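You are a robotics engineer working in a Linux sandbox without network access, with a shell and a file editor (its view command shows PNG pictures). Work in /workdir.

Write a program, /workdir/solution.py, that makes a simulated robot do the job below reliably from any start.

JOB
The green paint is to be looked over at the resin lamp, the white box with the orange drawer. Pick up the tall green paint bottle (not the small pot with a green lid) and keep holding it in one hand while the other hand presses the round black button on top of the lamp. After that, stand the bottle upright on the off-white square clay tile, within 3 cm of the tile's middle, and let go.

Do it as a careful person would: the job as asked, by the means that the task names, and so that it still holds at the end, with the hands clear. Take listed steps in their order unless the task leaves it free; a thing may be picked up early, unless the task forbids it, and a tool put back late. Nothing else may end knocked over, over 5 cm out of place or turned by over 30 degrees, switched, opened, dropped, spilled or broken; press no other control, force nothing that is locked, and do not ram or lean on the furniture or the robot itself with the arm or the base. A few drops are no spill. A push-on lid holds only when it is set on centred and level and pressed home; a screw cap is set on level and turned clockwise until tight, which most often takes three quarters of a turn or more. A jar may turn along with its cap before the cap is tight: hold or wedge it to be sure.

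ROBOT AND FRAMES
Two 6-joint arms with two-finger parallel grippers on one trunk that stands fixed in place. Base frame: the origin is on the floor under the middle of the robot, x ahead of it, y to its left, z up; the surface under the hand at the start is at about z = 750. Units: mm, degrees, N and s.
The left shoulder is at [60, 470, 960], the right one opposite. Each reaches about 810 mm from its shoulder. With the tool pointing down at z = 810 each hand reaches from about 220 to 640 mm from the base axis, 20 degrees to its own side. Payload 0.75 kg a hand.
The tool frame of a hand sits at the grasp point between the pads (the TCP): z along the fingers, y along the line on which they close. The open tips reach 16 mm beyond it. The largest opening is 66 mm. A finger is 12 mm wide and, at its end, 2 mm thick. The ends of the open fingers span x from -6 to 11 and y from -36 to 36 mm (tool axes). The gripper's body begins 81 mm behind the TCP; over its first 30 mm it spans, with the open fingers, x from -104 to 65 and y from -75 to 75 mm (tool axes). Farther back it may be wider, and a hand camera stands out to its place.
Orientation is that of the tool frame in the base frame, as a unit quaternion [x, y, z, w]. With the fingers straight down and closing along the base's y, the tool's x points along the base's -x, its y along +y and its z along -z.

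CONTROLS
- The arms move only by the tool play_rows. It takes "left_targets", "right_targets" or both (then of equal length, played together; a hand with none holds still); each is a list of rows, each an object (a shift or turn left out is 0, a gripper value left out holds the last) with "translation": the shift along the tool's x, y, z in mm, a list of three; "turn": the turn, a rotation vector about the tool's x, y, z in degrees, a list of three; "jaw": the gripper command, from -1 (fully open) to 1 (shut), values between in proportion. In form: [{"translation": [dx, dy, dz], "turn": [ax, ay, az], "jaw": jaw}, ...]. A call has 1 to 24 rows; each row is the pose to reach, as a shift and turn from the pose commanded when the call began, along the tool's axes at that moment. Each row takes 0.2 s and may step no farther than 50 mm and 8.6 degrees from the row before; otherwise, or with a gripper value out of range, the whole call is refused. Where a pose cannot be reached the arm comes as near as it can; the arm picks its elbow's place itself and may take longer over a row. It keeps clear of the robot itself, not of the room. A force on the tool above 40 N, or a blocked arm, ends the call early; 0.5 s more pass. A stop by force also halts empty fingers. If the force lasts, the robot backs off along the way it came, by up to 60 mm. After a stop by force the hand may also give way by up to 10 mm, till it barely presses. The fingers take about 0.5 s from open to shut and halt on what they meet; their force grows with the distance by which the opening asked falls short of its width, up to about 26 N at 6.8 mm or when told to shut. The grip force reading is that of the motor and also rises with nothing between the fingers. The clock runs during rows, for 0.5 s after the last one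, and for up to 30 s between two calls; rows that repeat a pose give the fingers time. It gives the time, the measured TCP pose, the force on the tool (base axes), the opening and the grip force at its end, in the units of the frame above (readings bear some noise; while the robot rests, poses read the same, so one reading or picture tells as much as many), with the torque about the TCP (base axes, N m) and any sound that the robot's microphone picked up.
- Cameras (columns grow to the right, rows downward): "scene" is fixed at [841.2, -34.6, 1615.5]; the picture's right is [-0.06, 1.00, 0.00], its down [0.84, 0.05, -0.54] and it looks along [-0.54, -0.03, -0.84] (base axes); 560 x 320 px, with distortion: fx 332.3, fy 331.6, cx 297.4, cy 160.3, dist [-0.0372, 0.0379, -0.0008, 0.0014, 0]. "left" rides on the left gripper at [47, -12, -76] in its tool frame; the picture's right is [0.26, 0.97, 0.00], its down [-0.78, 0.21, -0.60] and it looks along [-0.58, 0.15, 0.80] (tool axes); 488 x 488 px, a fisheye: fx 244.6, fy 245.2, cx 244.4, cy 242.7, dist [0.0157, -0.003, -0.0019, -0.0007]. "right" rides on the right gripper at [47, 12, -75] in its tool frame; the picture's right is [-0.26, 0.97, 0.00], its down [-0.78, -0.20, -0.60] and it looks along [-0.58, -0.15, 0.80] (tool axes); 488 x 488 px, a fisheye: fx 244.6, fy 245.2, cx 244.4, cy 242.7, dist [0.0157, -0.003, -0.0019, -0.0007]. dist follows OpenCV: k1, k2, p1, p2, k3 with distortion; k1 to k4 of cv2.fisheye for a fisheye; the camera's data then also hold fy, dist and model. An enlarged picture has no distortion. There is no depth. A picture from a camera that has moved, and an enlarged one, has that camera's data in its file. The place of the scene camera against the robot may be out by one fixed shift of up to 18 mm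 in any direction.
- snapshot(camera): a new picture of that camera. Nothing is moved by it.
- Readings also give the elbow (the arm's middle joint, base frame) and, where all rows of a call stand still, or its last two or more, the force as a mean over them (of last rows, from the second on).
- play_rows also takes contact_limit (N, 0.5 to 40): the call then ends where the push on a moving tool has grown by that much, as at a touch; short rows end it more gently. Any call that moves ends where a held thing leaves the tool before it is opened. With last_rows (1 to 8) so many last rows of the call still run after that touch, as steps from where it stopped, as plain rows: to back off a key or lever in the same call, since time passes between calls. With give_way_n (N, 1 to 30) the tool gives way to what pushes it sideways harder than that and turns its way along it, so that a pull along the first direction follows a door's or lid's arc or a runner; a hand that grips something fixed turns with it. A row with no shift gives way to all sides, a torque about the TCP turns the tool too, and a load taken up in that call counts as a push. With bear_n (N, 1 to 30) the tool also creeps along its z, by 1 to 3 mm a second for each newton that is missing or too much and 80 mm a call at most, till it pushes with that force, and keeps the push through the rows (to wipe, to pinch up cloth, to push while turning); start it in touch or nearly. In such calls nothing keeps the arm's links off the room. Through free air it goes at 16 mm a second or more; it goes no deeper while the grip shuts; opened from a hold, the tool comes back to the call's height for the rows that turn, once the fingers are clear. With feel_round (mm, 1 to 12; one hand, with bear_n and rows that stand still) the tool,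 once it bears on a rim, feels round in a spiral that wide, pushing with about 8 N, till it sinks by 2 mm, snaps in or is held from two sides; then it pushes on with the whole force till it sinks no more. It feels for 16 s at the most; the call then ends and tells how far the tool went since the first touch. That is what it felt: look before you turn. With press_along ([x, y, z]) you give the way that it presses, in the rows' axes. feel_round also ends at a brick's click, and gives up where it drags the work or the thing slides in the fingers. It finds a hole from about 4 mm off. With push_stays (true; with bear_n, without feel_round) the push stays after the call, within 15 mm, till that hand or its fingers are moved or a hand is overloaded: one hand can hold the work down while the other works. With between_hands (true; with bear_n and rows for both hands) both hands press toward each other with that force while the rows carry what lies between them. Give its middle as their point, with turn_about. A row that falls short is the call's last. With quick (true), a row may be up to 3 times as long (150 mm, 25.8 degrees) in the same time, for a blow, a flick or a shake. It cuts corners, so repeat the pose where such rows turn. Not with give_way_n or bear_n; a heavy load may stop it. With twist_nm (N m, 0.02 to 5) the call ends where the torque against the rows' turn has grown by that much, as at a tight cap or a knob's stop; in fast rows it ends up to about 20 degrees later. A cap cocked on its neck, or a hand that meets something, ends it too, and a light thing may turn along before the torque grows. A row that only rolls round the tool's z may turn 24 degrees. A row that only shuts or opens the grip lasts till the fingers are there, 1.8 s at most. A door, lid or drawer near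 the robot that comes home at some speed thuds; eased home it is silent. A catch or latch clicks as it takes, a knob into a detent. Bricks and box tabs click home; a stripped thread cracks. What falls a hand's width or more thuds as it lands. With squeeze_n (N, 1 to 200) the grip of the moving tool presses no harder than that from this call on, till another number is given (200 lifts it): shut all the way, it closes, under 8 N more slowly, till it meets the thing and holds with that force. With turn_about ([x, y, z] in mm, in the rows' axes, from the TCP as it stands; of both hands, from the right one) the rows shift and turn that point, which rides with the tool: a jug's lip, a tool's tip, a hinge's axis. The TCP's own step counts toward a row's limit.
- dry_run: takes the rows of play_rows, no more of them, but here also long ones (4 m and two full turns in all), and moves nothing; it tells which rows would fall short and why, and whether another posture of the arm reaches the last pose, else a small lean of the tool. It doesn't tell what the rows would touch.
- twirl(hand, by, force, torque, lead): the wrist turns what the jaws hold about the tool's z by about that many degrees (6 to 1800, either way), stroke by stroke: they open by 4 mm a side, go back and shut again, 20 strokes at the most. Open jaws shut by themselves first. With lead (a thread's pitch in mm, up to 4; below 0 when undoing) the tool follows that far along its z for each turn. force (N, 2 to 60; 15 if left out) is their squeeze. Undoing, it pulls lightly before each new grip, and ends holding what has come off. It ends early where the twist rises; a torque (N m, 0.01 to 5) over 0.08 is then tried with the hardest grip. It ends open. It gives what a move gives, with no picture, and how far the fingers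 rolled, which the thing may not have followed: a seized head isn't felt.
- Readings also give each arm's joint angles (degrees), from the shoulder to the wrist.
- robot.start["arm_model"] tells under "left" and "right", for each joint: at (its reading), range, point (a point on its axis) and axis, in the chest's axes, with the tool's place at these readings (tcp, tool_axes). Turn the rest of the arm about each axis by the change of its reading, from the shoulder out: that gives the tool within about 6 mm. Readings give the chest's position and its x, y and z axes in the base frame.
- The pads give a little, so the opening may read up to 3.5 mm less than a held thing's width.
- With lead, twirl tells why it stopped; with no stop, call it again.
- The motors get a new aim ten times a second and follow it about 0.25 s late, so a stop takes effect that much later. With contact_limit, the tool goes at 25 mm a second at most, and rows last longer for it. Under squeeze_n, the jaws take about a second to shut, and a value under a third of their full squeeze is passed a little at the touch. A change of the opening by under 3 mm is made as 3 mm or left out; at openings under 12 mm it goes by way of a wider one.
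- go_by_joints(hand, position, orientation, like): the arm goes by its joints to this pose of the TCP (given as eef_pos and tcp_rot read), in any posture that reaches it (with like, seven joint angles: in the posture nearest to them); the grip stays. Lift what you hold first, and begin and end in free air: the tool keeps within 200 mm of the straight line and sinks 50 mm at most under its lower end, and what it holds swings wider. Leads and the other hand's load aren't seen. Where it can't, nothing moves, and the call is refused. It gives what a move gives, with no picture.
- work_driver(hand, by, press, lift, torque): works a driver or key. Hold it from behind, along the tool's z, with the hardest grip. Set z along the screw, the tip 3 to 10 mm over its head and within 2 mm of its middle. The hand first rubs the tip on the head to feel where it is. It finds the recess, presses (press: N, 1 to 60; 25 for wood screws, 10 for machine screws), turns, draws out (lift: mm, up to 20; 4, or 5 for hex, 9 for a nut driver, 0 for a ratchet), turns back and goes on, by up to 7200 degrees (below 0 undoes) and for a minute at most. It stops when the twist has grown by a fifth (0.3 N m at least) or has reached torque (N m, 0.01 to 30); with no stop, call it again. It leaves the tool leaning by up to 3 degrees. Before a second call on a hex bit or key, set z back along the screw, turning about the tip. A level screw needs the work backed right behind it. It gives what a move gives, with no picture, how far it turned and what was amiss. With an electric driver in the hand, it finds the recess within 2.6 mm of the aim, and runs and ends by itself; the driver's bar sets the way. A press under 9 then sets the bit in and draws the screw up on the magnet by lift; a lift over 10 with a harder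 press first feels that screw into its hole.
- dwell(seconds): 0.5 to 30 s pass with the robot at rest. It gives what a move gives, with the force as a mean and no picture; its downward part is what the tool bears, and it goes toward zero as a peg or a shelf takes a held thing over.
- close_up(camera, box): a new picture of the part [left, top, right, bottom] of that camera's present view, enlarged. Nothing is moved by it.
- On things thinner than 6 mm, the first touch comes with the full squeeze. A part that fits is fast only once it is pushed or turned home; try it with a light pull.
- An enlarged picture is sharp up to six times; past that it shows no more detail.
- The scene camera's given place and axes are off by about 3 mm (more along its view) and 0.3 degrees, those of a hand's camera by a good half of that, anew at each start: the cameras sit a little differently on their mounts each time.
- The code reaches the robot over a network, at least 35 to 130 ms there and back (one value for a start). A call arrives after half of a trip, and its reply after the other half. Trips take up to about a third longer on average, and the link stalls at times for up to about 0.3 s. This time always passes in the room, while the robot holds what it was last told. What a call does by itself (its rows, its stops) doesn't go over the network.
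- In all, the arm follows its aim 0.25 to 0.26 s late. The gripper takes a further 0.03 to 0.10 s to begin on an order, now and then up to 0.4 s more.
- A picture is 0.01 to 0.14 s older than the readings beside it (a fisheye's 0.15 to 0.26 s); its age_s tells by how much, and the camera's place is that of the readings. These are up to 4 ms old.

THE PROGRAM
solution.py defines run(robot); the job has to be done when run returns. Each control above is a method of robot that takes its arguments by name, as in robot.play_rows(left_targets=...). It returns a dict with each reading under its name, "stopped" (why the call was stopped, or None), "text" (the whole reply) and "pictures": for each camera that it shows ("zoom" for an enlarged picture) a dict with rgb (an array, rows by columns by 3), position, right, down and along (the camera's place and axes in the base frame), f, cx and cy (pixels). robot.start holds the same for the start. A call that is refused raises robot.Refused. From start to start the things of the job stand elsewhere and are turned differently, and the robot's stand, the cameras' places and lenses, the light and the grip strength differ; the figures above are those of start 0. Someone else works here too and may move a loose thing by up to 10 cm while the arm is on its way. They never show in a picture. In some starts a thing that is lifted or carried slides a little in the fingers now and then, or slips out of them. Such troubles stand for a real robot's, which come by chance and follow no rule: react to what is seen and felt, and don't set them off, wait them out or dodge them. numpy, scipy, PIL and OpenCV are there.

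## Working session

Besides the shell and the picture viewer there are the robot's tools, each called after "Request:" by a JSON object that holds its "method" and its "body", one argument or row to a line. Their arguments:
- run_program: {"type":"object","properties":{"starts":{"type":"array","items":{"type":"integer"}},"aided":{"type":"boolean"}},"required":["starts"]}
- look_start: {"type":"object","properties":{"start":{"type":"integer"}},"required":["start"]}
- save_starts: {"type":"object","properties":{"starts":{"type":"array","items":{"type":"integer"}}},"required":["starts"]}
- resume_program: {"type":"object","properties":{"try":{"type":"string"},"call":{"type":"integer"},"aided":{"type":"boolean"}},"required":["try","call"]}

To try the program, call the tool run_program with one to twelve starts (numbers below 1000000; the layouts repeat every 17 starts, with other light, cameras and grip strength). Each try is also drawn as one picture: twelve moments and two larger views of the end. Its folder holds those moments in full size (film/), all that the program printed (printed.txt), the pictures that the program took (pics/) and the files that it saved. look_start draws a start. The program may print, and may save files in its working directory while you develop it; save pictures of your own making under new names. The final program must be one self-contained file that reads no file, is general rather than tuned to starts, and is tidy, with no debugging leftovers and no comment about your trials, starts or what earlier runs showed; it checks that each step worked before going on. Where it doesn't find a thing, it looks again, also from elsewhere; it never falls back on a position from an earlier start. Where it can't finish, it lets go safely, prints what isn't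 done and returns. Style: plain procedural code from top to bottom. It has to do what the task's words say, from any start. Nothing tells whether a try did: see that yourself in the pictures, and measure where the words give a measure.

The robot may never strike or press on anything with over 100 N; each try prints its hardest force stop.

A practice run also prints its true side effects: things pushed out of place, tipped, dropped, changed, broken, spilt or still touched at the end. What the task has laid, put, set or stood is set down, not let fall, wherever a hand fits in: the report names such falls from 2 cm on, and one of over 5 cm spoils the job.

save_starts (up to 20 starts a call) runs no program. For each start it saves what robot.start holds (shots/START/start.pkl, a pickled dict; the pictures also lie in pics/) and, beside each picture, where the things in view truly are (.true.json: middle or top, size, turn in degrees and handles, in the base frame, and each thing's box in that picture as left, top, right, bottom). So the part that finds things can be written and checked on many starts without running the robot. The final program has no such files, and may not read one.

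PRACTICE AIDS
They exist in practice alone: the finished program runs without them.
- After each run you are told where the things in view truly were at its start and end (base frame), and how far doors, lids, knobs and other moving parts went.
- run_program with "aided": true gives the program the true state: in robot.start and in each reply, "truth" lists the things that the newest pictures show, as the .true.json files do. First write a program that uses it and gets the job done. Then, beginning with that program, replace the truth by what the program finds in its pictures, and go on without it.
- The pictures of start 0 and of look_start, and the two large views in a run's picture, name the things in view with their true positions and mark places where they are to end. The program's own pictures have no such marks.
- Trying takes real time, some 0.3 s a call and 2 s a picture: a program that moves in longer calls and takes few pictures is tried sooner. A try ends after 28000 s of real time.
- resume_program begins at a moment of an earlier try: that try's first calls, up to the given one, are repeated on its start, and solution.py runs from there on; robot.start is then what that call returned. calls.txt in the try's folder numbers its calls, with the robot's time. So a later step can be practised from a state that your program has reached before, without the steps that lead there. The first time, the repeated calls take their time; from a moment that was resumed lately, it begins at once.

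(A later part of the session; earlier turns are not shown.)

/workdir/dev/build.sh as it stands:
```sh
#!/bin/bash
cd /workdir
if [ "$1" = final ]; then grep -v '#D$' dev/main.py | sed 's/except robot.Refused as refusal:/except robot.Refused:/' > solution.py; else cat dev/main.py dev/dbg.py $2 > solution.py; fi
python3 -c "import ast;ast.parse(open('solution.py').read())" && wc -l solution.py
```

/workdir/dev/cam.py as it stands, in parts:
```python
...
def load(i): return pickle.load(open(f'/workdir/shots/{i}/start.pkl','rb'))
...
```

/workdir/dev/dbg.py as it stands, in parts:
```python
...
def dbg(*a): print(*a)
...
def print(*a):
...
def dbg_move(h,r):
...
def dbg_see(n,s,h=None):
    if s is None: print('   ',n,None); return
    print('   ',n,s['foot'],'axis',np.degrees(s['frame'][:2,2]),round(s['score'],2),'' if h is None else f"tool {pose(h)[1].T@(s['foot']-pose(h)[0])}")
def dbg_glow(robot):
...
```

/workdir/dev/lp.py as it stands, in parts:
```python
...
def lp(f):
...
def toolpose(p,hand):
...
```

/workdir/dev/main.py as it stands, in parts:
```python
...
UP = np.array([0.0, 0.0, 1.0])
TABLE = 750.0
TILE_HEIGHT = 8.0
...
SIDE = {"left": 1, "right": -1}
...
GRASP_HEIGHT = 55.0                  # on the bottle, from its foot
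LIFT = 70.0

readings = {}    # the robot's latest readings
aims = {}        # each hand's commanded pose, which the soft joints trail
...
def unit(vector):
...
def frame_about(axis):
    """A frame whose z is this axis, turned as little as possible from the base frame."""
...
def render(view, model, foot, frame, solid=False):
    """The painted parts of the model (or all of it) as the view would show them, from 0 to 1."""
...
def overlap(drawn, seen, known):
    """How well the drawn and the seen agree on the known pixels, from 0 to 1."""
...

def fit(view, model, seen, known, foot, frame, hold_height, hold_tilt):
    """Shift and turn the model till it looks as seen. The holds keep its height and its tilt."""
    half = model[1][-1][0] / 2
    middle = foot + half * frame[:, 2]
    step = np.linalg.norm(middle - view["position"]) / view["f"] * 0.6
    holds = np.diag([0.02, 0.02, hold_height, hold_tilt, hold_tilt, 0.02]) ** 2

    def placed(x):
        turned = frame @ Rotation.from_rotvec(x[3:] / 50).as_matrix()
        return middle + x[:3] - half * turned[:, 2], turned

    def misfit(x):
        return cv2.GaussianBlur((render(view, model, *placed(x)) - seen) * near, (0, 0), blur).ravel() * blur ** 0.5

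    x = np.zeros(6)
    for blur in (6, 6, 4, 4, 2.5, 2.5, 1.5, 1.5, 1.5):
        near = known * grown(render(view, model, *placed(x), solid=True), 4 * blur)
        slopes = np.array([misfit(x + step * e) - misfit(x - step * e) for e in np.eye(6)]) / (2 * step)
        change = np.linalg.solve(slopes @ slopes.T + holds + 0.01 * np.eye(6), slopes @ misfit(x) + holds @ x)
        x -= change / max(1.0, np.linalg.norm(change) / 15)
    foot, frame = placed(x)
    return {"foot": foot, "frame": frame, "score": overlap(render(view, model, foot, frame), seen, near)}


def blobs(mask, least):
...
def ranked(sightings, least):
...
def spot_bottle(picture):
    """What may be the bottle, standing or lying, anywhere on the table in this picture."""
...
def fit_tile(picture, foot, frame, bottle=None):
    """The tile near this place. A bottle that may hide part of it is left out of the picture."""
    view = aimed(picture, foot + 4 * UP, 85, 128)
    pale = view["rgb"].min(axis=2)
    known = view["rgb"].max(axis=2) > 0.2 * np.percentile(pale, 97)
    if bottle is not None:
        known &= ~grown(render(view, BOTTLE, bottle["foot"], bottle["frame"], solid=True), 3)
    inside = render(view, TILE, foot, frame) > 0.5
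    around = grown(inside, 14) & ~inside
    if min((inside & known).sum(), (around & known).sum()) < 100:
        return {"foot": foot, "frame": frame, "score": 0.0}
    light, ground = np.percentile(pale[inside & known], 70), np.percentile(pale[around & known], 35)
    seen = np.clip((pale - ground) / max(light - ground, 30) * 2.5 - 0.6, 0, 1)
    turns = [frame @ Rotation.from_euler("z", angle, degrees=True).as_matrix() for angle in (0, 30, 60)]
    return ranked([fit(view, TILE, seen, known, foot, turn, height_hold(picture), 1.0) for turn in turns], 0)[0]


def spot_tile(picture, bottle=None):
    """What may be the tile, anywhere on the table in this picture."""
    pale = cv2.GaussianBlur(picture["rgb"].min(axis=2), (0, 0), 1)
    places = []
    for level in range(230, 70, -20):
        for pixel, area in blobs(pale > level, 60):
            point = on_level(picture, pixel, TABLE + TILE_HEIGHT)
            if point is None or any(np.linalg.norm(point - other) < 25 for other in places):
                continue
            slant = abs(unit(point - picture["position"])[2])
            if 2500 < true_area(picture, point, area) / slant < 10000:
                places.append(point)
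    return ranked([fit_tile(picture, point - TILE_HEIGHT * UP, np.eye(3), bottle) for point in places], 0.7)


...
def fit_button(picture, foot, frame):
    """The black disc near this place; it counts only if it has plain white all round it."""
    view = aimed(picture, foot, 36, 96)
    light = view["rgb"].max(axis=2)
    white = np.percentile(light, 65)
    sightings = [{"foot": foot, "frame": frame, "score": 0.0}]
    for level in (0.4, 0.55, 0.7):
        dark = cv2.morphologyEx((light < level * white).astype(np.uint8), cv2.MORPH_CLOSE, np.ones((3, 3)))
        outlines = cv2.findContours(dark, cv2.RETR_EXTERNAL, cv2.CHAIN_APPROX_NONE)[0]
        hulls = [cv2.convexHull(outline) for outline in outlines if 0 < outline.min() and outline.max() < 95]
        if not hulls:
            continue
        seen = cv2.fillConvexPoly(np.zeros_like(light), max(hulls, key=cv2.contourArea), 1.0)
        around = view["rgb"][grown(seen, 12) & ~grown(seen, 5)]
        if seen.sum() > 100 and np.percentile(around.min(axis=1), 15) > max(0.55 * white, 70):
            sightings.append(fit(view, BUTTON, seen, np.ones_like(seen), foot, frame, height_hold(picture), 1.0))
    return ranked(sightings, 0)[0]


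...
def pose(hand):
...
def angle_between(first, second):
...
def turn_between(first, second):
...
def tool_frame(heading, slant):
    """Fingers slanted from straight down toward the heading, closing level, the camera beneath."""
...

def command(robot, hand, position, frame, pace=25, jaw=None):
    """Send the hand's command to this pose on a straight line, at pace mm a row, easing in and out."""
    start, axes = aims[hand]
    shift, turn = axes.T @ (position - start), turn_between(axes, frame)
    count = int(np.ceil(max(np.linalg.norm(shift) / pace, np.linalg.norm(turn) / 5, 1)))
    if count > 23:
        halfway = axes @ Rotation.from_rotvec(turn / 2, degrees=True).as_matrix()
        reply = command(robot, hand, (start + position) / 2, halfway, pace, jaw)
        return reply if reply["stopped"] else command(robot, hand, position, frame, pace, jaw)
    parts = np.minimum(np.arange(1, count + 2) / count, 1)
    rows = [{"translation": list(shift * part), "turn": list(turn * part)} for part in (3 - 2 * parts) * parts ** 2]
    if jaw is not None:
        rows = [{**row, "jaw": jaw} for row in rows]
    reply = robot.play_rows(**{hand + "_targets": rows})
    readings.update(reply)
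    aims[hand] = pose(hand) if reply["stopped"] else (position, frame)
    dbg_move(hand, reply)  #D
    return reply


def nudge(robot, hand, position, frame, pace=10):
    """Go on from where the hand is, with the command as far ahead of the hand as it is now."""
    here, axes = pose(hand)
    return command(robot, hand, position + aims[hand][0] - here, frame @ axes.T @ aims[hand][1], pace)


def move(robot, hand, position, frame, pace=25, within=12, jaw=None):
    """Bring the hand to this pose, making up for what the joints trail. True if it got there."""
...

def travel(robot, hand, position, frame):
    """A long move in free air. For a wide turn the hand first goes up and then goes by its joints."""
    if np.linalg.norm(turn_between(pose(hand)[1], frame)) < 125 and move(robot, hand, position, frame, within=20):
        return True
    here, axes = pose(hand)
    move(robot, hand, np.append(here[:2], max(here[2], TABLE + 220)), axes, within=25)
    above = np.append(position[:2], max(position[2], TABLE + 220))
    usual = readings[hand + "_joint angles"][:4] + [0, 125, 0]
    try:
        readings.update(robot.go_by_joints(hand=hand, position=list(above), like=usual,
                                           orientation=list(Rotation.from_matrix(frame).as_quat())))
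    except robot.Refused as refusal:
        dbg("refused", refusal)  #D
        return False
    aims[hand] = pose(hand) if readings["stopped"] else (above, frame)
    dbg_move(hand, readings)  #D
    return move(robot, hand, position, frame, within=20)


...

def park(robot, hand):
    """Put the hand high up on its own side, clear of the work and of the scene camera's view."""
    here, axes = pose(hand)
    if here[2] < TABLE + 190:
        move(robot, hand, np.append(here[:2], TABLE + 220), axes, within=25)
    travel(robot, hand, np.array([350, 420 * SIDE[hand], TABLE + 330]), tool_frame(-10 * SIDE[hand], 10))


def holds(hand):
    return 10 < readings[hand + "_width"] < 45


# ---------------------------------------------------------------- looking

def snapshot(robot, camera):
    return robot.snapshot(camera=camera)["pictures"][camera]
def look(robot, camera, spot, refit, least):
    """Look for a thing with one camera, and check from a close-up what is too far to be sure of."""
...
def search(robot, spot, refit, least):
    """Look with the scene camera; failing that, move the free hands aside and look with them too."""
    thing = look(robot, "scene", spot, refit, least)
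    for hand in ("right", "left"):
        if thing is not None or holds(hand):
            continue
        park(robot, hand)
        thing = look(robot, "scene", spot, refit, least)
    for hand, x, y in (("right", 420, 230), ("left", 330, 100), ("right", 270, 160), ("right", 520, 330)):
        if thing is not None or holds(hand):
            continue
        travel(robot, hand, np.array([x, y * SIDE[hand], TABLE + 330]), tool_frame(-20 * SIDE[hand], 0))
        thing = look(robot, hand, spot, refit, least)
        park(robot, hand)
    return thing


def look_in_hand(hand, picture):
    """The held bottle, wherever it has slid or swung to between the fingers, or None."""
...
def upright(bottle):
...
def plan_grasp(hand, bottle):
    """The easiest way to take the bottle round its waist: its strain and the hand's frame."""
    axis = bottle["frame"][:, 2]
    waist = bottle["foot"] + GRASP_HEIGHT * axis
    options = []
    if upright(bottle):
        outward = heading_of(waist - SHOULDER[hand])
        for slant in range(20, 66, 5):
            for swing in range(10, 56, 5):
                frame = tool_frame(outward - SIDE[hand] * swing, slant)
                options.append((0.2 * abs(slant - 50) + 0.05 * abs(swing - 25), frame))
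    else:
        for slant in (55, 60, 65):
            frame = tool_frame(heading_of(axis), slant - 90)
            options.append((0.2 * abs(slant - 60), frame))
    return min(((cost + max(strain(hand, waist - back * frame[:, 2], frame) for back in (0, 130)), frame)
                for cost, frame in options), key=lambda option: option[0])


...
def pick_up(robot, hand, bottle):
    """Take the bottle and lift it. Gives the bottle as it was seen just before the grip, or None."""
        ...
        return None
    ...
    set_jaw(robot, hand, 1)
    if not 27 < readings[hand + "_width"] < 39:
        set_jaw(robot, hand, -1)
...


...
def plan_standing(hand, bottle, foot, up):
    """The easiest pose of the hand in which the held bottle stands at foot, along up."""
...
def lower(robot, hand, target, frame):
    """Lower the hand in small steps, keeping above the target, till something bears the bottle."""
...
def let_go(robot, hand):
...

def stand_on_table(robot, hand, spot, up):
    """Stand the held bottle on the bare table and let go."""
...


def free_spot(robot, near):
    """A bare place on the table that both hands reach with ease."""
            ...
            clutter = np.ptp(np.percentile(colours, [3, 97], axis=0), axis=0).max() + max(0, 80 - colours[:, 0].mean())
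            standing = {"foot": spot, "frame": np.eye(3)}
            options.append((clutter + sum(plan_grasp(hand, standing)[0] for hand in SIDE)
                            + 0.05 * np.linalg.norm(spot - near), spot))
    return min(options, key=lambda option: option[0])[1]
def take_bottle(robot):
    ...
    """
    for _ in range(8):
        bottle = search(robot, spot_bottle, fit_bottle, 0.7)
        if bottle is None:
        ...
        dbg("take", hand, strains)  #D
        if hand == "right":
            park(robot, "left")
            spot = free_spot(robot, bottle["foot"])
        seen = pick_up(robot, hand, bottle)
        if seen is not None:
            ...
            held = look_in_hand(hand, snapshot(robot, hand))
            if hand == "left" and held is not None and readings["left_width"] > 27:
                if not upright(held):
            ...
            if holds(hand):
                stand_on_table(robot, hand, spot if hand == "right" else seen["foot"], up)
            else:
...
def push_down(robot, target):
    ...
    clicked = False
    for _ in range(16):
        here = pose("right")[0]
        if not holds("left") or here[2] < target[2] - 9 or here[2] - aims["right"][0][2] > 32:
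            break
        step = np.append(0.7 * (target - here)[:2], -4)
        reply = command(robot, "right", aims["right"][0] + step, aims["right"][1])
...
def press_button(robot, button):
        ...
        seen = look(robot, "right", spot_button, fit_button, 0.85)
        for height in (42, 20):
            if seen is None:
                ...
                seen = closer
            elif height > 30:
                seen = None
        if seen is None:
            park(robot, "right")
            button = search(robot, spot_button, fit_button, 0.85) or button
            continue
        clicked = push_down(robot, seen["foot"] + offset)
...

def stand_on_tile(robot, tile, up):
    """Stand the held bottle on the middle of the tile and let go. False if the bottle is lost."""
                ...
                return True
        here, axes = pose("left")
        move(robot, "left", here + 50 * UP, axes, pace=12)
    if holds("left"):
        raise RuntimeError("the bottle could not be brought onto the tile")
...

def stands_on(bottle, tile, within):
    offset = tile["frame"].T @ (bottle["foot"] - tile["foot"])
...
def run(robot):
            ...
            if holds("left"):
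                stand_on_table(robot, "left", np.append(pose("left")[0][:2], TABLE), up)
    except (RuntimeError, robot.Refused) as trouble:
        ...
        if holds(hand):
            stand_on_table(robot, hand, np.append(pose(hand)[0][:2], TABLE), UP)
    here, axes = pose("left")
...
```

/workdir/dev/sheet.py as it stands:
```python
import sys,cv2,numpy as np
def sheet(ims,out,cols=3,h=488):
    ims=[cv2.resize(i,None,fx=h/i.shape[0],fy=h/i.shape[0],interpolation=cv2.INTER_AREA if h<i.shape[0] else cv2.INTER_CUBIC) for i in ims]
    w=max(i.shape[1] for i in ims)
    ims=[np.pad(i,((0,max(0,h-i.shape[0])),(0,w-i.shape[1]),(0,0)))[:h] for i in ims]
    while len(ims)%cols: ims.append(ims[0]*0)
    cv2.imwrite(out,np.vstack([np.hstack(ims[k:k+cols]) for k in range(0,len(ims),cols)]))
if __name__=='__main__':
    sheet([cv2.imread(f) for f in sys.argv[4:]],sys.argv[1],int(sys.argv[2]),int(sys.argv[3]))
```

View /tmp/s.png

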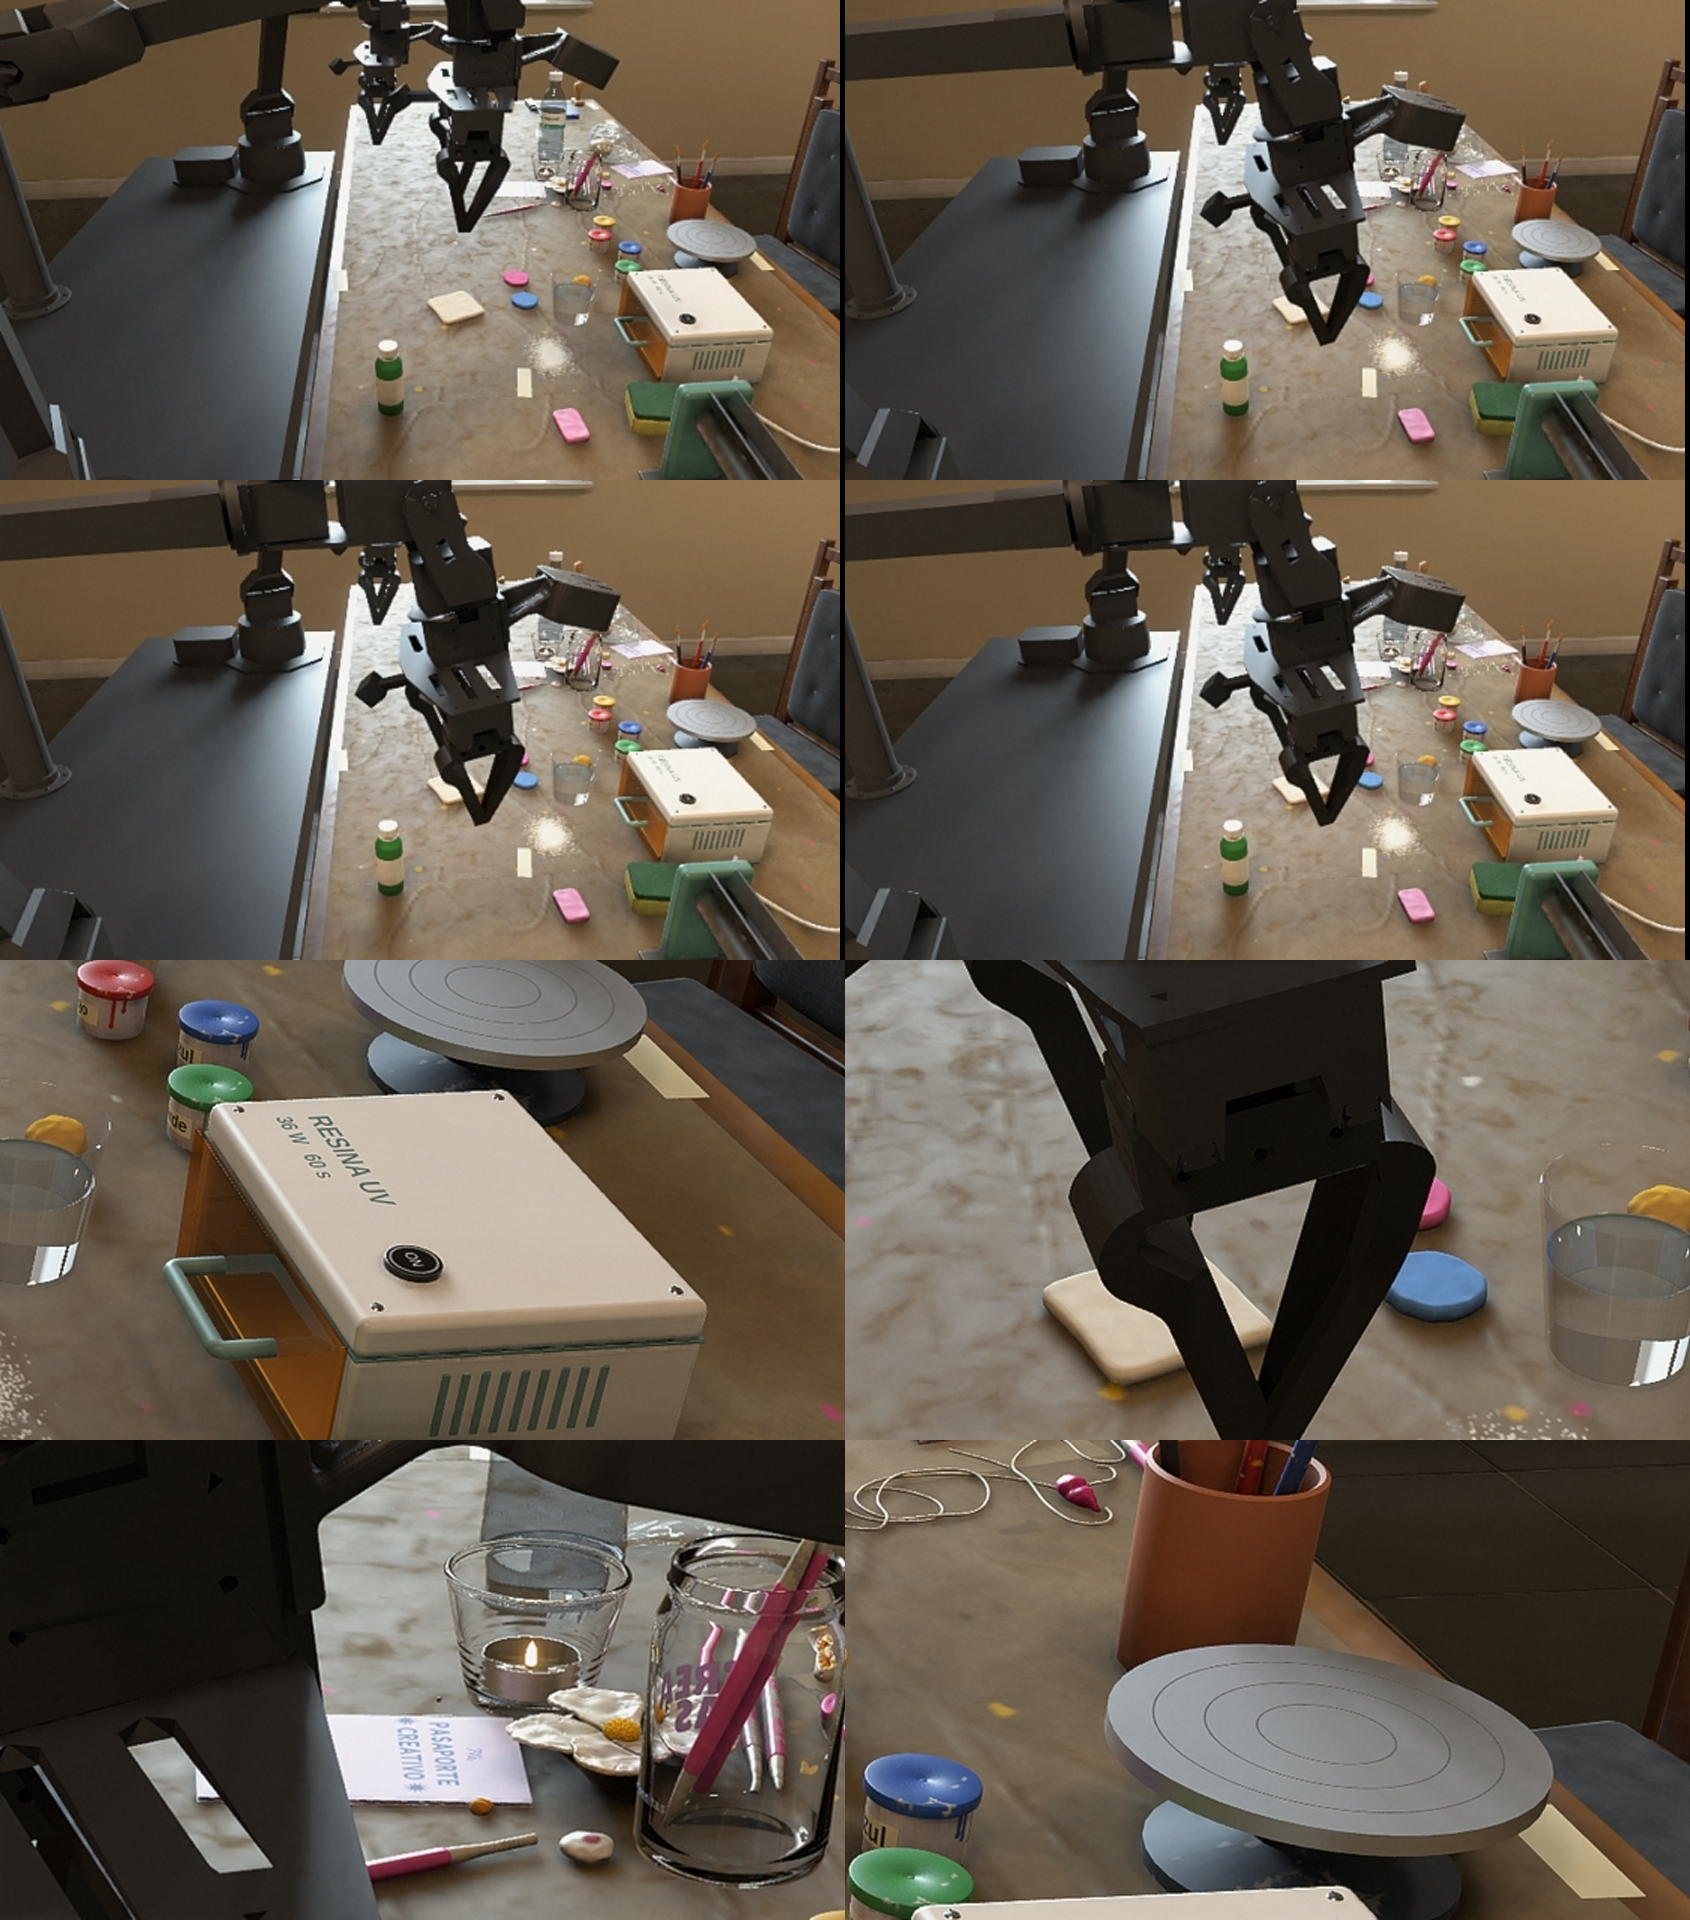

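```bash
cd /workdir && python3 - <<'E'
import pickle,numpy as np
np.set_printoptions(precision=0,suppress=True)
for i in range(37):
    s=pickle.load(open(f'shots/{i}/start.pkl','rb'))
    print(i,np.array(s['pictures']['scene']['position']),end='; ')
print()
for j in s['arm_model']['left']['joints'] if 'joints' in s['arm_model']['left'] else s['arm_model']['left'].items(): print(j)
E
cat > dev/x_dry.py <<'E'
def run(robot):
    readings.update(robot.start)
    aims.update({hand: pose(hand) for hand in SIDE})
    for slant in (50,65):
        position=np.array([297.,-77,874]); frame=tool_frame(-78,slant)
        start, axes = aims['left']
        shift, turn = axes.T @ (position - start), turn_between(axes, frame)
        rows=[{"translation": list(shift * p), "turn": list(turn * p)} for p in np.linspace(0,1,13)[1:]]
        r=robot.dry_run(left_targets=rows)
        builtins.print({k:v for k,v in r.items() if k!='pictures'})
E
dev/build.sh dbg dev/x_dry.py
```

```text
0 [ 841.  -35. 1616.]; 1 [ 960. -424. 1423.]; 2 [1072. -120. 1339.]; 3 [ 787.  283. 1548.]; 4 [ 871. -453. 1418.]; 5 [ 739. -463. 1459.]; 6 [ 738.  374. 1397.]; 7 [ 852.  205. 1594.]; 8 [ 827.  285. 1505.]; 9 [ 794.  449. 1505.]; 10 [ 693.  242. 1593.]; 11 [1331.  188. 1580.]; 12 [ 831.  -39. 1603.]; 13 [ 938.   99. 1490.]; 14 [ 732.  441. 1407.]; 15 [1054.  -39. 1358.]; 16 [ 978.  307. 1361.]; 17 [ 715.  553. 1396.]; 18 [ 522.  551. 1347.]; 19 [ 828.  371. 1346.]; 20 [ 752.  432. 1442.]; 21 [1020. -110. 1439.]; 22 [ 840. -272. 1512.]; 23 [1223. -335. 1636.]; 24 [ 959.   75. 1530.]; 25 [1346.    9. 1566.]; 26 [ 877.  651. 1767.]; 27 [ 592. -680. 1447.]; 28 [ 689.  498. 1436.]; 29 [ 393. -656. 1497.]; 30 [ 908. -496. 1483.]; 31 [1124.  259. 1748.]; 32 [ 928. -127. 1533.]; 33 [ 901.  240. 1458.]; 34 [ 299.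 -808. 1336.]; 35 [ 909.  343. 1371.]; 36 [ 600. -596. 1620.]; 
('at', [62.59, 32.19, 0.0, 42.74, 0.03, 105.87, 62.52])
('range', [[-175.0, 175.0], [-104.0, 70.0], [0.0, 0.0], [2.0, 178.0], [-175.0, 175.0], [-105.0, 126.0], [-175.0, 175.0]])
('point', [[60.0, 470.0, -48.1], [60.0, 470.0, 0.0], [60.0, 470.0, 0.0], [156.8, 283.4, 222.2], [245.7, 111.9, 274.2], [290.1, 26.2, 300.2], [289.4, 27.5, 195.4]])
('axis', [[0.0, 0.0, -1.0], [0.8877, 0.4603, 0.0], [0.0, 0.0, 0.0], [0.8877, 0.4603, 0.0], [-0.4445, 0.8572, -0.2601], [0.8878, 0.4602, -0.0004], [0.0068, -0.0122, 0.9999]])
('slides', [False, False, False, False, False, False, False])
('tcp', [288.8, 28.7, 100.5])
('tool_axes', [[-1.0, 0.0006, 0.006], [0.0007, 0.9999, 0.0122], [-0.006, 0.0122, -0.9999]])
827 solution.py
```

Request:
{"method": "resume_program", "body": {
  "try": "007_start15",
  "call": 7
}}

```text
start 15: the program ran to its end; ended at 5 s after 2 calls; force stops 0; side effects: none; picture: runs/009_start15/film.png
truly, at the start (base frame, mm): acrylic paint bottle middle [340.0, -193.0, 799.0], turned -14.0 degrees; resin lamp button middle [685.0, -180.0, 843.0], slid to -0.0 (shut 0.0, open 2.0); dry clay tile middle [239.0, -75.0, 754.0], turned 126.0 degrees; lid middle [340.0, -193.0, 846.0], turned -14.0 degrees; clay roller crank middle [616.0, -493.0, 874.0], turned to 0.0 degrees (shut 0.0, open 360.0); back roller middle [644.0, -445.0, 855.0], turned to 0.0 degrees (shut 0.0, open 360.0); pink polymer clay slab middle [510.0, -270.0, 754.0], turned -84.0 degrees; clay disc middle [511.0, 20.0, 754.0], turned -90.0 degrees; clay disc middle [510.0, 90.0, 754.0], turned -90.0 degrees; rinsing cup middle [575.0, -28.0, 788.0], turned -90.0 degrees; sponge middle [635.0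, -265.0, 766.0]; yellow clay ball middle [616.0, 50.0, 763.0]
truly, at the end (base frame, mm): acrylic paint bottle middle [340.0, -193.0, 799.0], turned -14.0 degrees; resin lamp button middle [685.0, -180.0, 843.0], slid to -0.0 (shut 0.0, open 2.0); dry clay tile middle [239.0, -75.0, 754.0], turned 126.0 degrees; lid middle [340.0, -193.0, 846.0], turned -14.0 degrees; clay roller crank middle [616.0, -493.0, 874.0], turned to 0.0 degrees (shut 0.0, open 360.0); back roller middle [644.0, -445.0, 855.0], turned to 0.0 degrees (shut 0.0, open 360.0); clay disc middle [511.0, 20.0, 754.0], turned -90.0 degrees; pink polymer clay slab middle [510.0, -270.0, 754.0], turned -84.0 degrees; clay disc middle [510.0, 90.0, 754.0], turned -90.0 degrees; rinsing cup middle [575.0, -28.0, 788.0], turned -90.0 degrees; sponge middle [635.0, -265.0, 766.0]; yellow clay ball middle [616.0, 50.0, 763.0]
truly, parts that move: resin lamp button slides from 0 (shut) to 2 (open) mm: -0 at the start, -0 to -0 on the way, -0 at the end; clay roller crank turns from 0 (shut) to 360 (open) degrees: 0 at the start, 0 to 0 on the way, 0 at the end; back roller turns from 0 (shut) to 360 (open) degrees: 0 at the start, 0 to 0 on the way, 0 at the end
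{'stopped': None, 'text': 'every row is in reach', 'every row is in reach': ''}
{'stopped': None, 'text': "left hand would fall short: row 10, 11, 12 (row 10: the arm can't take that pose from this posture; short by 11.0 mm and 5.0 degrees; another posture of the arm reaches the last pose)", 'left hand would fall short': "row 10, 11, 12 (row 10: the arm can't take that pose from this posture; short by 11.0 mm and 5.0 degrees; another posture of the arm reaches the last pose)"}
```

```bash
cd /workdir && python3 - <<'E'
s=open('dev/main.py').read()
def rep(old,new):
    global s
    assert s.count(old)==1,(s.count(old),old)
    s=s.replace(old,new)

rep('''    foot, frame = placed(x)
    return {"foot": foot, "frame": frame, "score": overlap(render(view, model, foot, frame), seen, near)}
''','''    foot, frame = placed(x)
    drawn = render(view, model, foot, frame)
    return sighting(foot, frame, overlap(drawn, seen, near), (drawn * known).sum() / (drawn.sum() + 1e-6))
''')
rep('''def fit(view, model, seen, known''','''def sighting(foot, frame, score=0.0, shown=0.0):
    """A thing's place and turn, how well it fits the picture, and how much of it is in view."""
    return {"foot": foot, "frame": frame, "score": score, "shown": shown}


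def fit(view, model, seen, known''')
rep('''        return {"foot": foot, "frame": frame, "score": 0.0}
    light, ground''','''        return sighting(foot, frame)
    light, ground''')
rep('''sightings = [{"foot": foot, "frame": frame, "score": 0.0}]''','''sightings = [sighting(foot, frame)]''')
rep('''            standing = {"foot": spot, "frame": np.eye(3)}
            options.append((clutter + sum(plan_grasp(hand, standing)[0] for hand in SIDE)
                            + 0.05 * np.linalg.norm(spot - near), spot))''','''            effort = sum(plan_grasp(hand, sighting(spot, np.eye(3)))[0] for hand in SIDE)
            options.append((clutter + effort + 0.05 * np.linalg.norm(spot - near), spot))''')
rep('''    return ranked([fit_tile(picture, point - TILE_HEIGHT * UP, np.eye(3), bottle) for point in places], 0.7)
''','''    tiles = [fit_tile(picture, point - TILE_HEIGHT * UP, np.eye(3), bottle) for point in places]
    return ranked([tile for tile in tiles if tile["shown"] > 0.7], 0.7)


def follow_tile(picture, tile, bottle):
    """The tile seen anew; as it was if its place is out of view; None if it has left that place."""
    seen = fit_tile(picture, tile["foot"], tile["frame"], bottle)
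    dbg_see("tile", seen, "left")  #D
    if seen["shown"] < 0.35:
        return tile
    return seen if seen["score"] > 0.8 and np.linalg.norm(seen["foot"] - tile["foot"]) < 18 else None
''')

rep('''def command(robot, hand, position, frame, pace=25, jaw=None):
    """Send the hand's command to this pose on a straight line, at pace mm a row, easing in and out."""
    start, axes = aims[hand]
    shift, turn = axes.T @ (position - start), turn_between(axes, frame)
    count = int(np.ceil(max(np.linalg.norm(shift) / pace, np.linalg.norm(turn) / 5, 1)))
    if count > 23:
        halfway = axes @ Rotation.from_rotvec(turn / 2, degrees=True).as_matrix()
        reply = command(robot, hand, (start + position) / 2, halfway, pace, jaw)
        return reply if reply["stopped"] else command(robot, hand, position, frame, pace, jaw)
    parts = np.minimum(np.arange(1, count + 2) / count, 1)
    rows = [{"translation": list(shift * part), "turn": list(turn * part)} for part in (3 - 2 * parts) * parts ** 2]
    if jaw''','''def rows_to(hand, position, frame, count):
    """Rows on a straight line from the hand's command to this pose, easing in and out."""
    start, axes = aims[hand]
    shift, turn = axes.T @ (position - start), turn_between(axes, frame)
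    parts = np.minimum(np.arange(1, count + 2) / count, 1)
    return [{"translation": list(shift * part), "turn": list(turn * part)} for part in (3 - 2 * parts) * parts ** 2]


def command(robot, hand, position, frame, pace=25, jaw=None):
    """Send the hand's command to this pose, at about pace mm a row."""
    start, axes = aims[hand]
    turn = turn_between(axes, frame)
    count = int(np.ceil(max(np.linalg.norm(position - start) / pace, np.linalg.norm(turn) / 5, 1)))
    if count > 23:
        halfway = axes @ Rotation.from_rotvec(turn / 2, degrees=True).as_matrix()
        reply = command(robot, hand, (start + position) / 2, halfway, pace, jaw)
        return reply if reply["stopped"] else command(robot, hand, position, frame, pace, jaw)
    rows = rows_to(hand, position, frame, count)
    if jaw''')
rep('''def travel(robot, hand, position, frame):
    """A long move in free air. For a wide turn the hand first goes up and then goes by its joints."""
    if np.linalg.norm(turn_between(pose(hand)[1], frame)) < 125 and move(robot, hand, position, frame, within=20):
        return True
''','''def travel(robot, hand, position, frame, pace=25):
    """A long move in free air. Where a straight line won't do, the hand goes up and by its joints."""
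    straight = robot.dry_run(**{hand + "_targets": rows_to(hand, position, frame, 20)})["text"]
    if "fall short" not in straight and np.linalg.norm(turn_between(pose(hand)[1], frame)) < 125:
        return move(robot, hand, position, frame, pace, within=20)
    dbg("by joints:", straight[:150])  #D
''')
rep('''    dbg_move(hand, readings)  #D
    return move(robot, hand, position, frame, within=20)''','''    dbg_move(hand, readings)  #D
    return move(robot, hand, position, frame, pace, within=20)''')
rep('''def park(robot, hand):
    """Put the hand high up on its own side, clear of the work and of the scene camera's view."""
    here, axes = pose(hand)
    if here[2] < TABLE + 190:
        move(robot, hand, np.append(here[:2], TABLE + 220), axes, within=25)
    travel(robot, hand, np.array([350, 420 * SIDE[hand], TABLE + 330]), tool_frame(-10 * SIDE[hand], 10))
''','''def rise(robot, hand):
    """Take the hand straight up, above all that stands on the table."""
    here, axes = pose(hand)
    if here[2] < TABLE + 190:
        move(robot, hand, np.append(here[:2], TABLE + 220), axes, within=25)


def park(robot, hand, x=350, y=420):
    """Put the hand high up on its own side, clear of the work."""
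    place = np.array([x, y * SIDE[hand], TABLE + 340])
    if np.linalg.norm(pose(hand)[0] - place) > 30:
        rise(robot, hand)
        travel(robot, hand, place, tool_frame(-10 * SIDE[hand], 10))
''')
rep('''    here, axes = pose(hand)
    move(robot, hand, np.append(here[:2], max(here[2], TABLE + 220)), axes, within=25)
    above =''','''    rise(robot, hand)
    above =''')
rep('''    here, axes = pose("left")
    move(robot, "left", np.append(here[:2], max(here[2], TABLE + 230)), axes, within=25)
    print(''','''        rise(robot, hand)
    print(''')
rep('''    for hand in ("right", "left"):
        if thing is not None or holds(hand):
            continue
        park(robot, hand)
        thing = look(robot, "scene", spot, refit, least)
''','''    for hand, x, y in (("right", 350, 420), ("left", 350, 420), ("right", 230, 250), ("left", 230, 250)):
        if thing is not None or holds(hand):
            continue
        park(robot, hand, x, y)
        thing = look(robot, "scene", spot, refit, least)
''')
rep("for slant in range(20, 66, 5):","for slant in range(20, 61, 5):")
rep('''    for _ in range(8):
        bottle = search''','''    for _ in range(12):
        bottle = search''')
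rep('''        if hand == "right":
            park(robot, "left")
            spot = free_spot(robot, bottle["foot"])
        seen =''','''        park(robot, "right" if hand == "left" else "left")
        spot = free_spot(robot, bottle["foot"]) if hand == "right" else None
        seen =''')
rep('''        if hand == "right":
            park(robot, hand)
    raise RuntimeError("the bottle could''','''        if hand == "right":
            park(robot, hand)
    raise RuntimeError("the bottle could''')
rep('''        park(robot, "right")
        button = search(robot, spot_button, fit_button, 0.85)
        tile =''','''        button = search(robot, spot_button, fit_button, 0.85)
        tile =''')
rep('''    for _ in range(16):
        here = pose("right")[0]''','''    for _ in range(26):
        here = pose("right")[0]''')
rep('''        step = np.append(0.7 * (target - here)[:2], -4)''','''        step = np.append(0.7 * (target - here)[:2], -6 if here[2] > target[2] + 20 else -4)''')
rep("for height in (42, 20):","for height in (45, 30):")
rep("elif height > 30:","elif height > 40:")

old=s[s.index('def stand_on_tile('):s.index('def stands_on(')]
new='''def view_tile(robot, tile, bottle, up, aside, back):
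    """Hold the bottle behind and beside the tile, so that it hides none of it, and look for it."""
    position, frame = plan_standing("left", bottle, tile["foot"] + TILE_HEIGHT * UP, up)
    slant = angle_between(frame[:, 2], -UP)
    aside = aside * frame[:, 1] * (1 if tile["foot"][0] < 330 else -1)
    back = (back + 2 * max(slant - 50, 0)) * np.append(unit(frame[:2, 2]), 0)
    travel(robot, "left", position + aside - back + 55 * UP, frame, pace=15)
    picture = snapshot(robot, "left")
    bottle = look_in_hand("left", picture)
    tiles = [fit_tile(picture, guess["foot"], frame_about(up), bottle)
             for guess in spot_tile(picture, bottle)[:2] + [tile]]
    found = ranked([tile for tile in tiles if tile["shown"] > 0.6], 0.9)
    dbg_see("tile", found[0] if found else None, "left")  #D
    return found[0] if found else None, bottle


def bring_down(robot, tile, bottle, up):
    """Come down over the tile's middle, looking at both at each step. True if the bottle stands there."""
    for step in ("over", "near", "down"):
        position, frame = plan_standing("left", bottle, tile["foot"] + TILE_HEIGHT * up, up)
        if step == "over":
            move(robot, "left", position + 48 * up, frame, pace=10, within=15)
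        elif step == "near":
            nudge(robot, "left", position + 18 * up, frame)
        elif not lower(robot, "left", position, frame):
            return False
        picture = snapshot(robot, "left")
        bottle = look_in_hand("left", picture)
        tile = follow_tile(picture, tile, bottle)
        if bottle is None or tile is None:
            return False
    return stands_on(bottle, tile, 16)


def stand_on_tile(robot, tile, up):
    """Stand the held bottle on the middle of the tile and let go. False if the grip is lost."""
    for aside, back in ((55, 50), (55, 50), (70, 100), (25, 130), (90, 70), (55, 50)):
        tile = look(robot, "scene", spot_tile, fit_tile, 0.9) or tile
        bottle = look_in_hand("left", snapshot(robot, "left"))
        if bottle is None or not holds_by_waist("left"):
            return False
        seen, bottle = view_tile(robot, tile, bottle, up, aside, back)
        if bottle is None:
            return False
        if seen is None:
            tile = search(robot, spot_tile, fit_tile, 0.9) or tile
        elif bring_down(robot, seen, bottle, up):
            let_go(robot, "left")
            return True
        elif holds("left"):
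            here, axes = pose("left")
            move(robot, "left", np.append(here[:2], max(here[2], TABLE + GRASP_HEIGHT + LIFT)), axes, pace=12)
    raise RuntimeError("the bottle could not be brought onto the tile")


'''
rep(old,new)
rep('''    return 10 < readings[hand + "_width"] < 45
''','''    return 10 < readings[hand + "_width"] < 45


def holds_by_waist(hand):
    return 27 < readings[hand + "_width"] < 39
''')
rep('''    if not 27 < readings[hand + "_width"] < 39:''','''    if not holds_by_waist(hand):''')
rep('''held is not None and readings["left_width"] > 27:''','''held is not None and holds_by_waist(hand):''')
old=s[s.index('def stand_on_table('):s.index('def free_spot(')]
new='''def stand_on_table(robot, hand, up, spot=None):
    """Stand the held bottle on the table, at this spot or else at a bare one nearby, and let go."""
    here, axes = pose(hand)
    bottle = look_in_hand(hand, snapshot(robot, hand)) or sighting(here - NECK_HEIGHT * up, frame_about(up))
    target, frame = plan_standing(hand, bottle, free_spot(robot, here) if spot is None else spot, up)
    if np.linalg.norm((target - here)[:2]) > 25 or not upright(bottle):
        move(robot, hand, np.append(here[:2], max(here[2], target[2] + 45)), axes, pace=12)
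        travel(robot, hand, target + 45 * UP, frame, pace=15)
    for depth in (0, 25, 50):
        if not holds(hand) or lower(robot, hand, target - depth * UP, frame):
            break
    let_go(robot, hand)


'''
rep(old,new)
rep('''LIFT = 70.0''','''NECK_HEIGHT = 88.0
LIFT = 70.0''')
rep('''stand_on_table(robot, hand, spot if hand == "right" else seen["foot"], up)''','''stand_on_table(robot, hand, up, spot if hand == "right" else seen["foot"] if upright(seen) else None)''')
rep('''stand_on_table(robot, "left", np.append(pose("left")[0][:2], TABLE), up)''','''stand_on_table(robot, "left", up)''')
rep('''stand_on_table(robot, hand, np.append(pose(hand)[0][:2], TABLE), UP)''','''stand_on_table(robot, hand, UP)''')
open('dev/main.py','w').write(s)
d=open('dev/dbg.py').read()
d=d.replace("round(s['score'],2),","round(s['score'],2),round(float(s['shown']),2),")
open('dev/dbg.py','w').write(d)
E
dev/build.sh; sed -n '/^def take_bottle/,/^# ---/p' dev/main.py; cat dev/lp.py; cat dev/test_scene.py; python3 dev/sheet.py /tmp/s.png 2 480 runs/007_start34/pics/{048,086}_left.png
```

```text
852 solution.py
def take_bottle(robot):
    """Get the bottle upright and well gripped in the left hand. Gives the way up as that hand sees it.

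    The right hand is kept for the button, but brings the bottle nearer if the left can't reach it.
    """
    for _ in range(12):
        bottle = search(robot, spot_bottle, fit_bottle, 0.7)
        if bottle is None:
            raise RuntimeError("the bottle was not found")
        strains = {hand: plan_grasp(hand, bottle)[0] for hand in SIDE}
        hand = "left" if strains["left"] < max(35, strains["right"]) else "right"
        dbg("take", hand, strains)  #D
        park(robot, "right" if hand == "left" else "left")
        spot = free_spot(robot, bottle["foot"]) if hand == "right" else None
        seen = pick_up(robot, hand, bottle)
        if seen is not None:
            up = seen["frame"][:, 2] if upright(seen) else UP
            held = look_in_hand(hand, snapshot(robot, hand))
            if hand == "left" and held is not None and holds_by_waist(hand):
                if not upright(held):
                    travel(robot, hand, *plan_standing(hand, held, np.append(held["foot"][:2], TABLE + LIFT), up))
                if holds(hand):
                    return up
            if holds(hand):
                stand_on_table(robot, hand, up, spot if hand == "right" else seen["foot"] if upright(seen) else None)
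            else:
                set_jaw(robot, hand, -1)
                withdraw(robot, hand, 100)
        if hand == "right":
            park(robot, hand)
    raise RuntimeError("the bottle could not be picked up")


# ---------------------------------------------------------------- the button
import json,cv2,numpy as np
def lp(f):
    p=json.load(open(f.replace('.png','.json')))
    for k in ('position','right','down','along','dist'):
        if k in p: p[k]=np.array(p[k],float)
    p['rgb']=cv2.imread(f)[...,::-1].copy(); return p
def toolpose(p,hand):
    s=1 if hand=='right' else -1
    C=np.array([[-0.26*s,.97,0],[-.78,-.2*s,-.6],[-.58,-.15*s,.8]])
    u,_,v=np.linalg.svd(np.array([p['right'],p['down'],p['along']]).T@C); R=u@v
    return p['position']-R@[47,12*s,-75.5],R
import sys,time,os; sys.path.insert(0,'dev')
import p1_vision as V, numpy as np
from cam import load,truth
np.set_printoptions(precision=1,suppress=True)
cam=sys.argv[1]
ob=V.best
allsc=[]
def spy(s,l):
    if l>0: allsc.append(sorted([round(x['score'],2) for x in s],reverse=True)[:3]+[len(s)])
    return ob(s,l)
V.best=spy
for i in (sorted(map(int,os.listdir('shots'))) if len(sys.argv)<3 else map(int,sys.argv[2:])):
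    p=load(i)['pictures'][cam]; T=truth(i,'scene'); allsc.clear(); t=time.time()
    b=V.find_bottle(p); ti=V.find_tile(p,b); bu=V.find_button(p)
    def e(s,n,z): return 'None' if s is None else str(s['foot']-[*T[n]['centre'][:2],z])
    print(i,e(b,'acrylic paint bottle',750),b and round(b['frame'][2,2],2),e(ti,'dry clay tile',750),e(bu,'resin lamp button',840),*allsc,round(time.time()-t))
```

View /tmp/s.png

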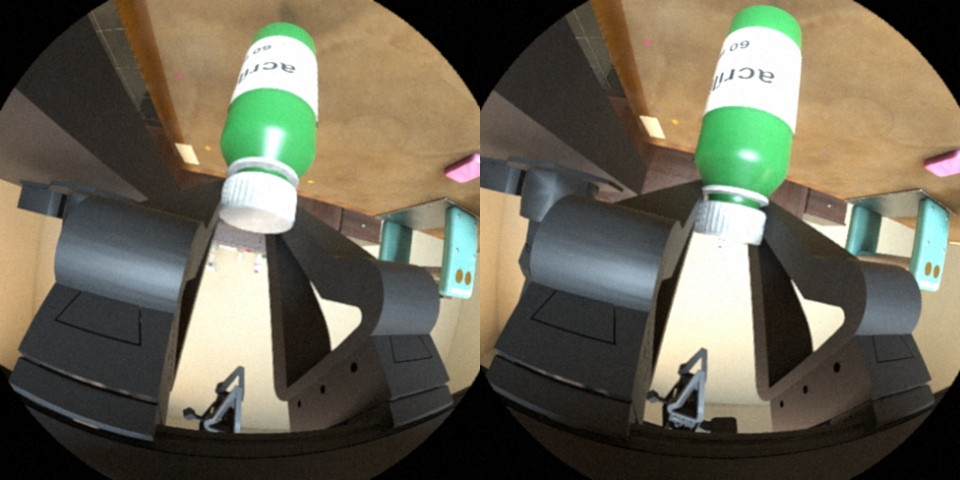

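```bash
cd /workdir && export OMP_NUM_THREADS=1 && cat > dev/t_hand.py <<'E'
import sys; sys.path.insert(0,'dev'); sys.path.insert(0,'.')
import numpy as np, solution as S, builtins
from lp import lp,toolpose
from scipy.spatial.transform import Rotation
S.print=builtins.print
for f in sys.argv[1:]:
    p=lp(f); q,R=toolpose(p,'left')
    S.readings.update(left_eef_pos=q,left_tcp_rot=Rotation.from_matrix(R).as_quat(),left_width=30)
    print(f,q); S.look_in_hand('left',p)
    for b in S.spot_bottle(p)[:2]: S.dbg_see('spot',b,'left')
E
python3 dev/t_hand.py runs/007_start34/pics/{028,048,086,127}_left.png
```

```text
runs/007_start34/pics/028_left.png [ 282.2 -171.7  873.3]
    held [ 288.  -160.1  812.9] axis [ -2.1 -25.8] 0.71 0.55 tool [54.2  2.2 29.6]
    spot [ 291.8 -172.6  747.8] axis [-3.   0.1] 0.86 0.98 tool [96.4  4.9 80.8]
    spot [ 333.  -217.8  788.5] axis [-41.   36.6] 0.51 1.0 tool [40.7 52.4 86.6]
runs/007_start34/pics/048_left.png [ 285.2 -174.8  869.7]
    held [ 293.5 -177.3  771.1] axis [-2.3  9.6] 0.85 1.0 tool [74.   4.6 65.6]
    spot [ 293.6 -177.2  771.3] axis [-2.3  9.8] 0.85 1.0 tool [73.9  4.6 65.5]
runs/007_start34/pics/086_left.png [ 289.7 -189.4  868.9]
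    held [ 294.2 -183.3  774.4] axis [-0.9 -0.8] 0.89 1.0 tool [80.8  1.4 49.6]
    spot [ 317.  -358.3  785.3] axis [  9. -52.] 0.46 1.0 tool [-28.1  28.9 186.1]
runs/007_start34/pics/127_left.png [ 289.9 -189.6  871.5]
    held [ 295.  -182.9  816.1] axis [-1.5 -6.7] 0.81 1.0 tool [49.8  1.8 25.8]
    spot [ 289.3 -196.2  737.9] axis [ 6.  -6.1] 0.61 0.84 tool [105.7  -6.   81.7]
    spot [ 344.9 -263.4  781.6] axis [-42.3  38. ] 0.46 1.0 tool [ 37.7  58.7 108.1]
```

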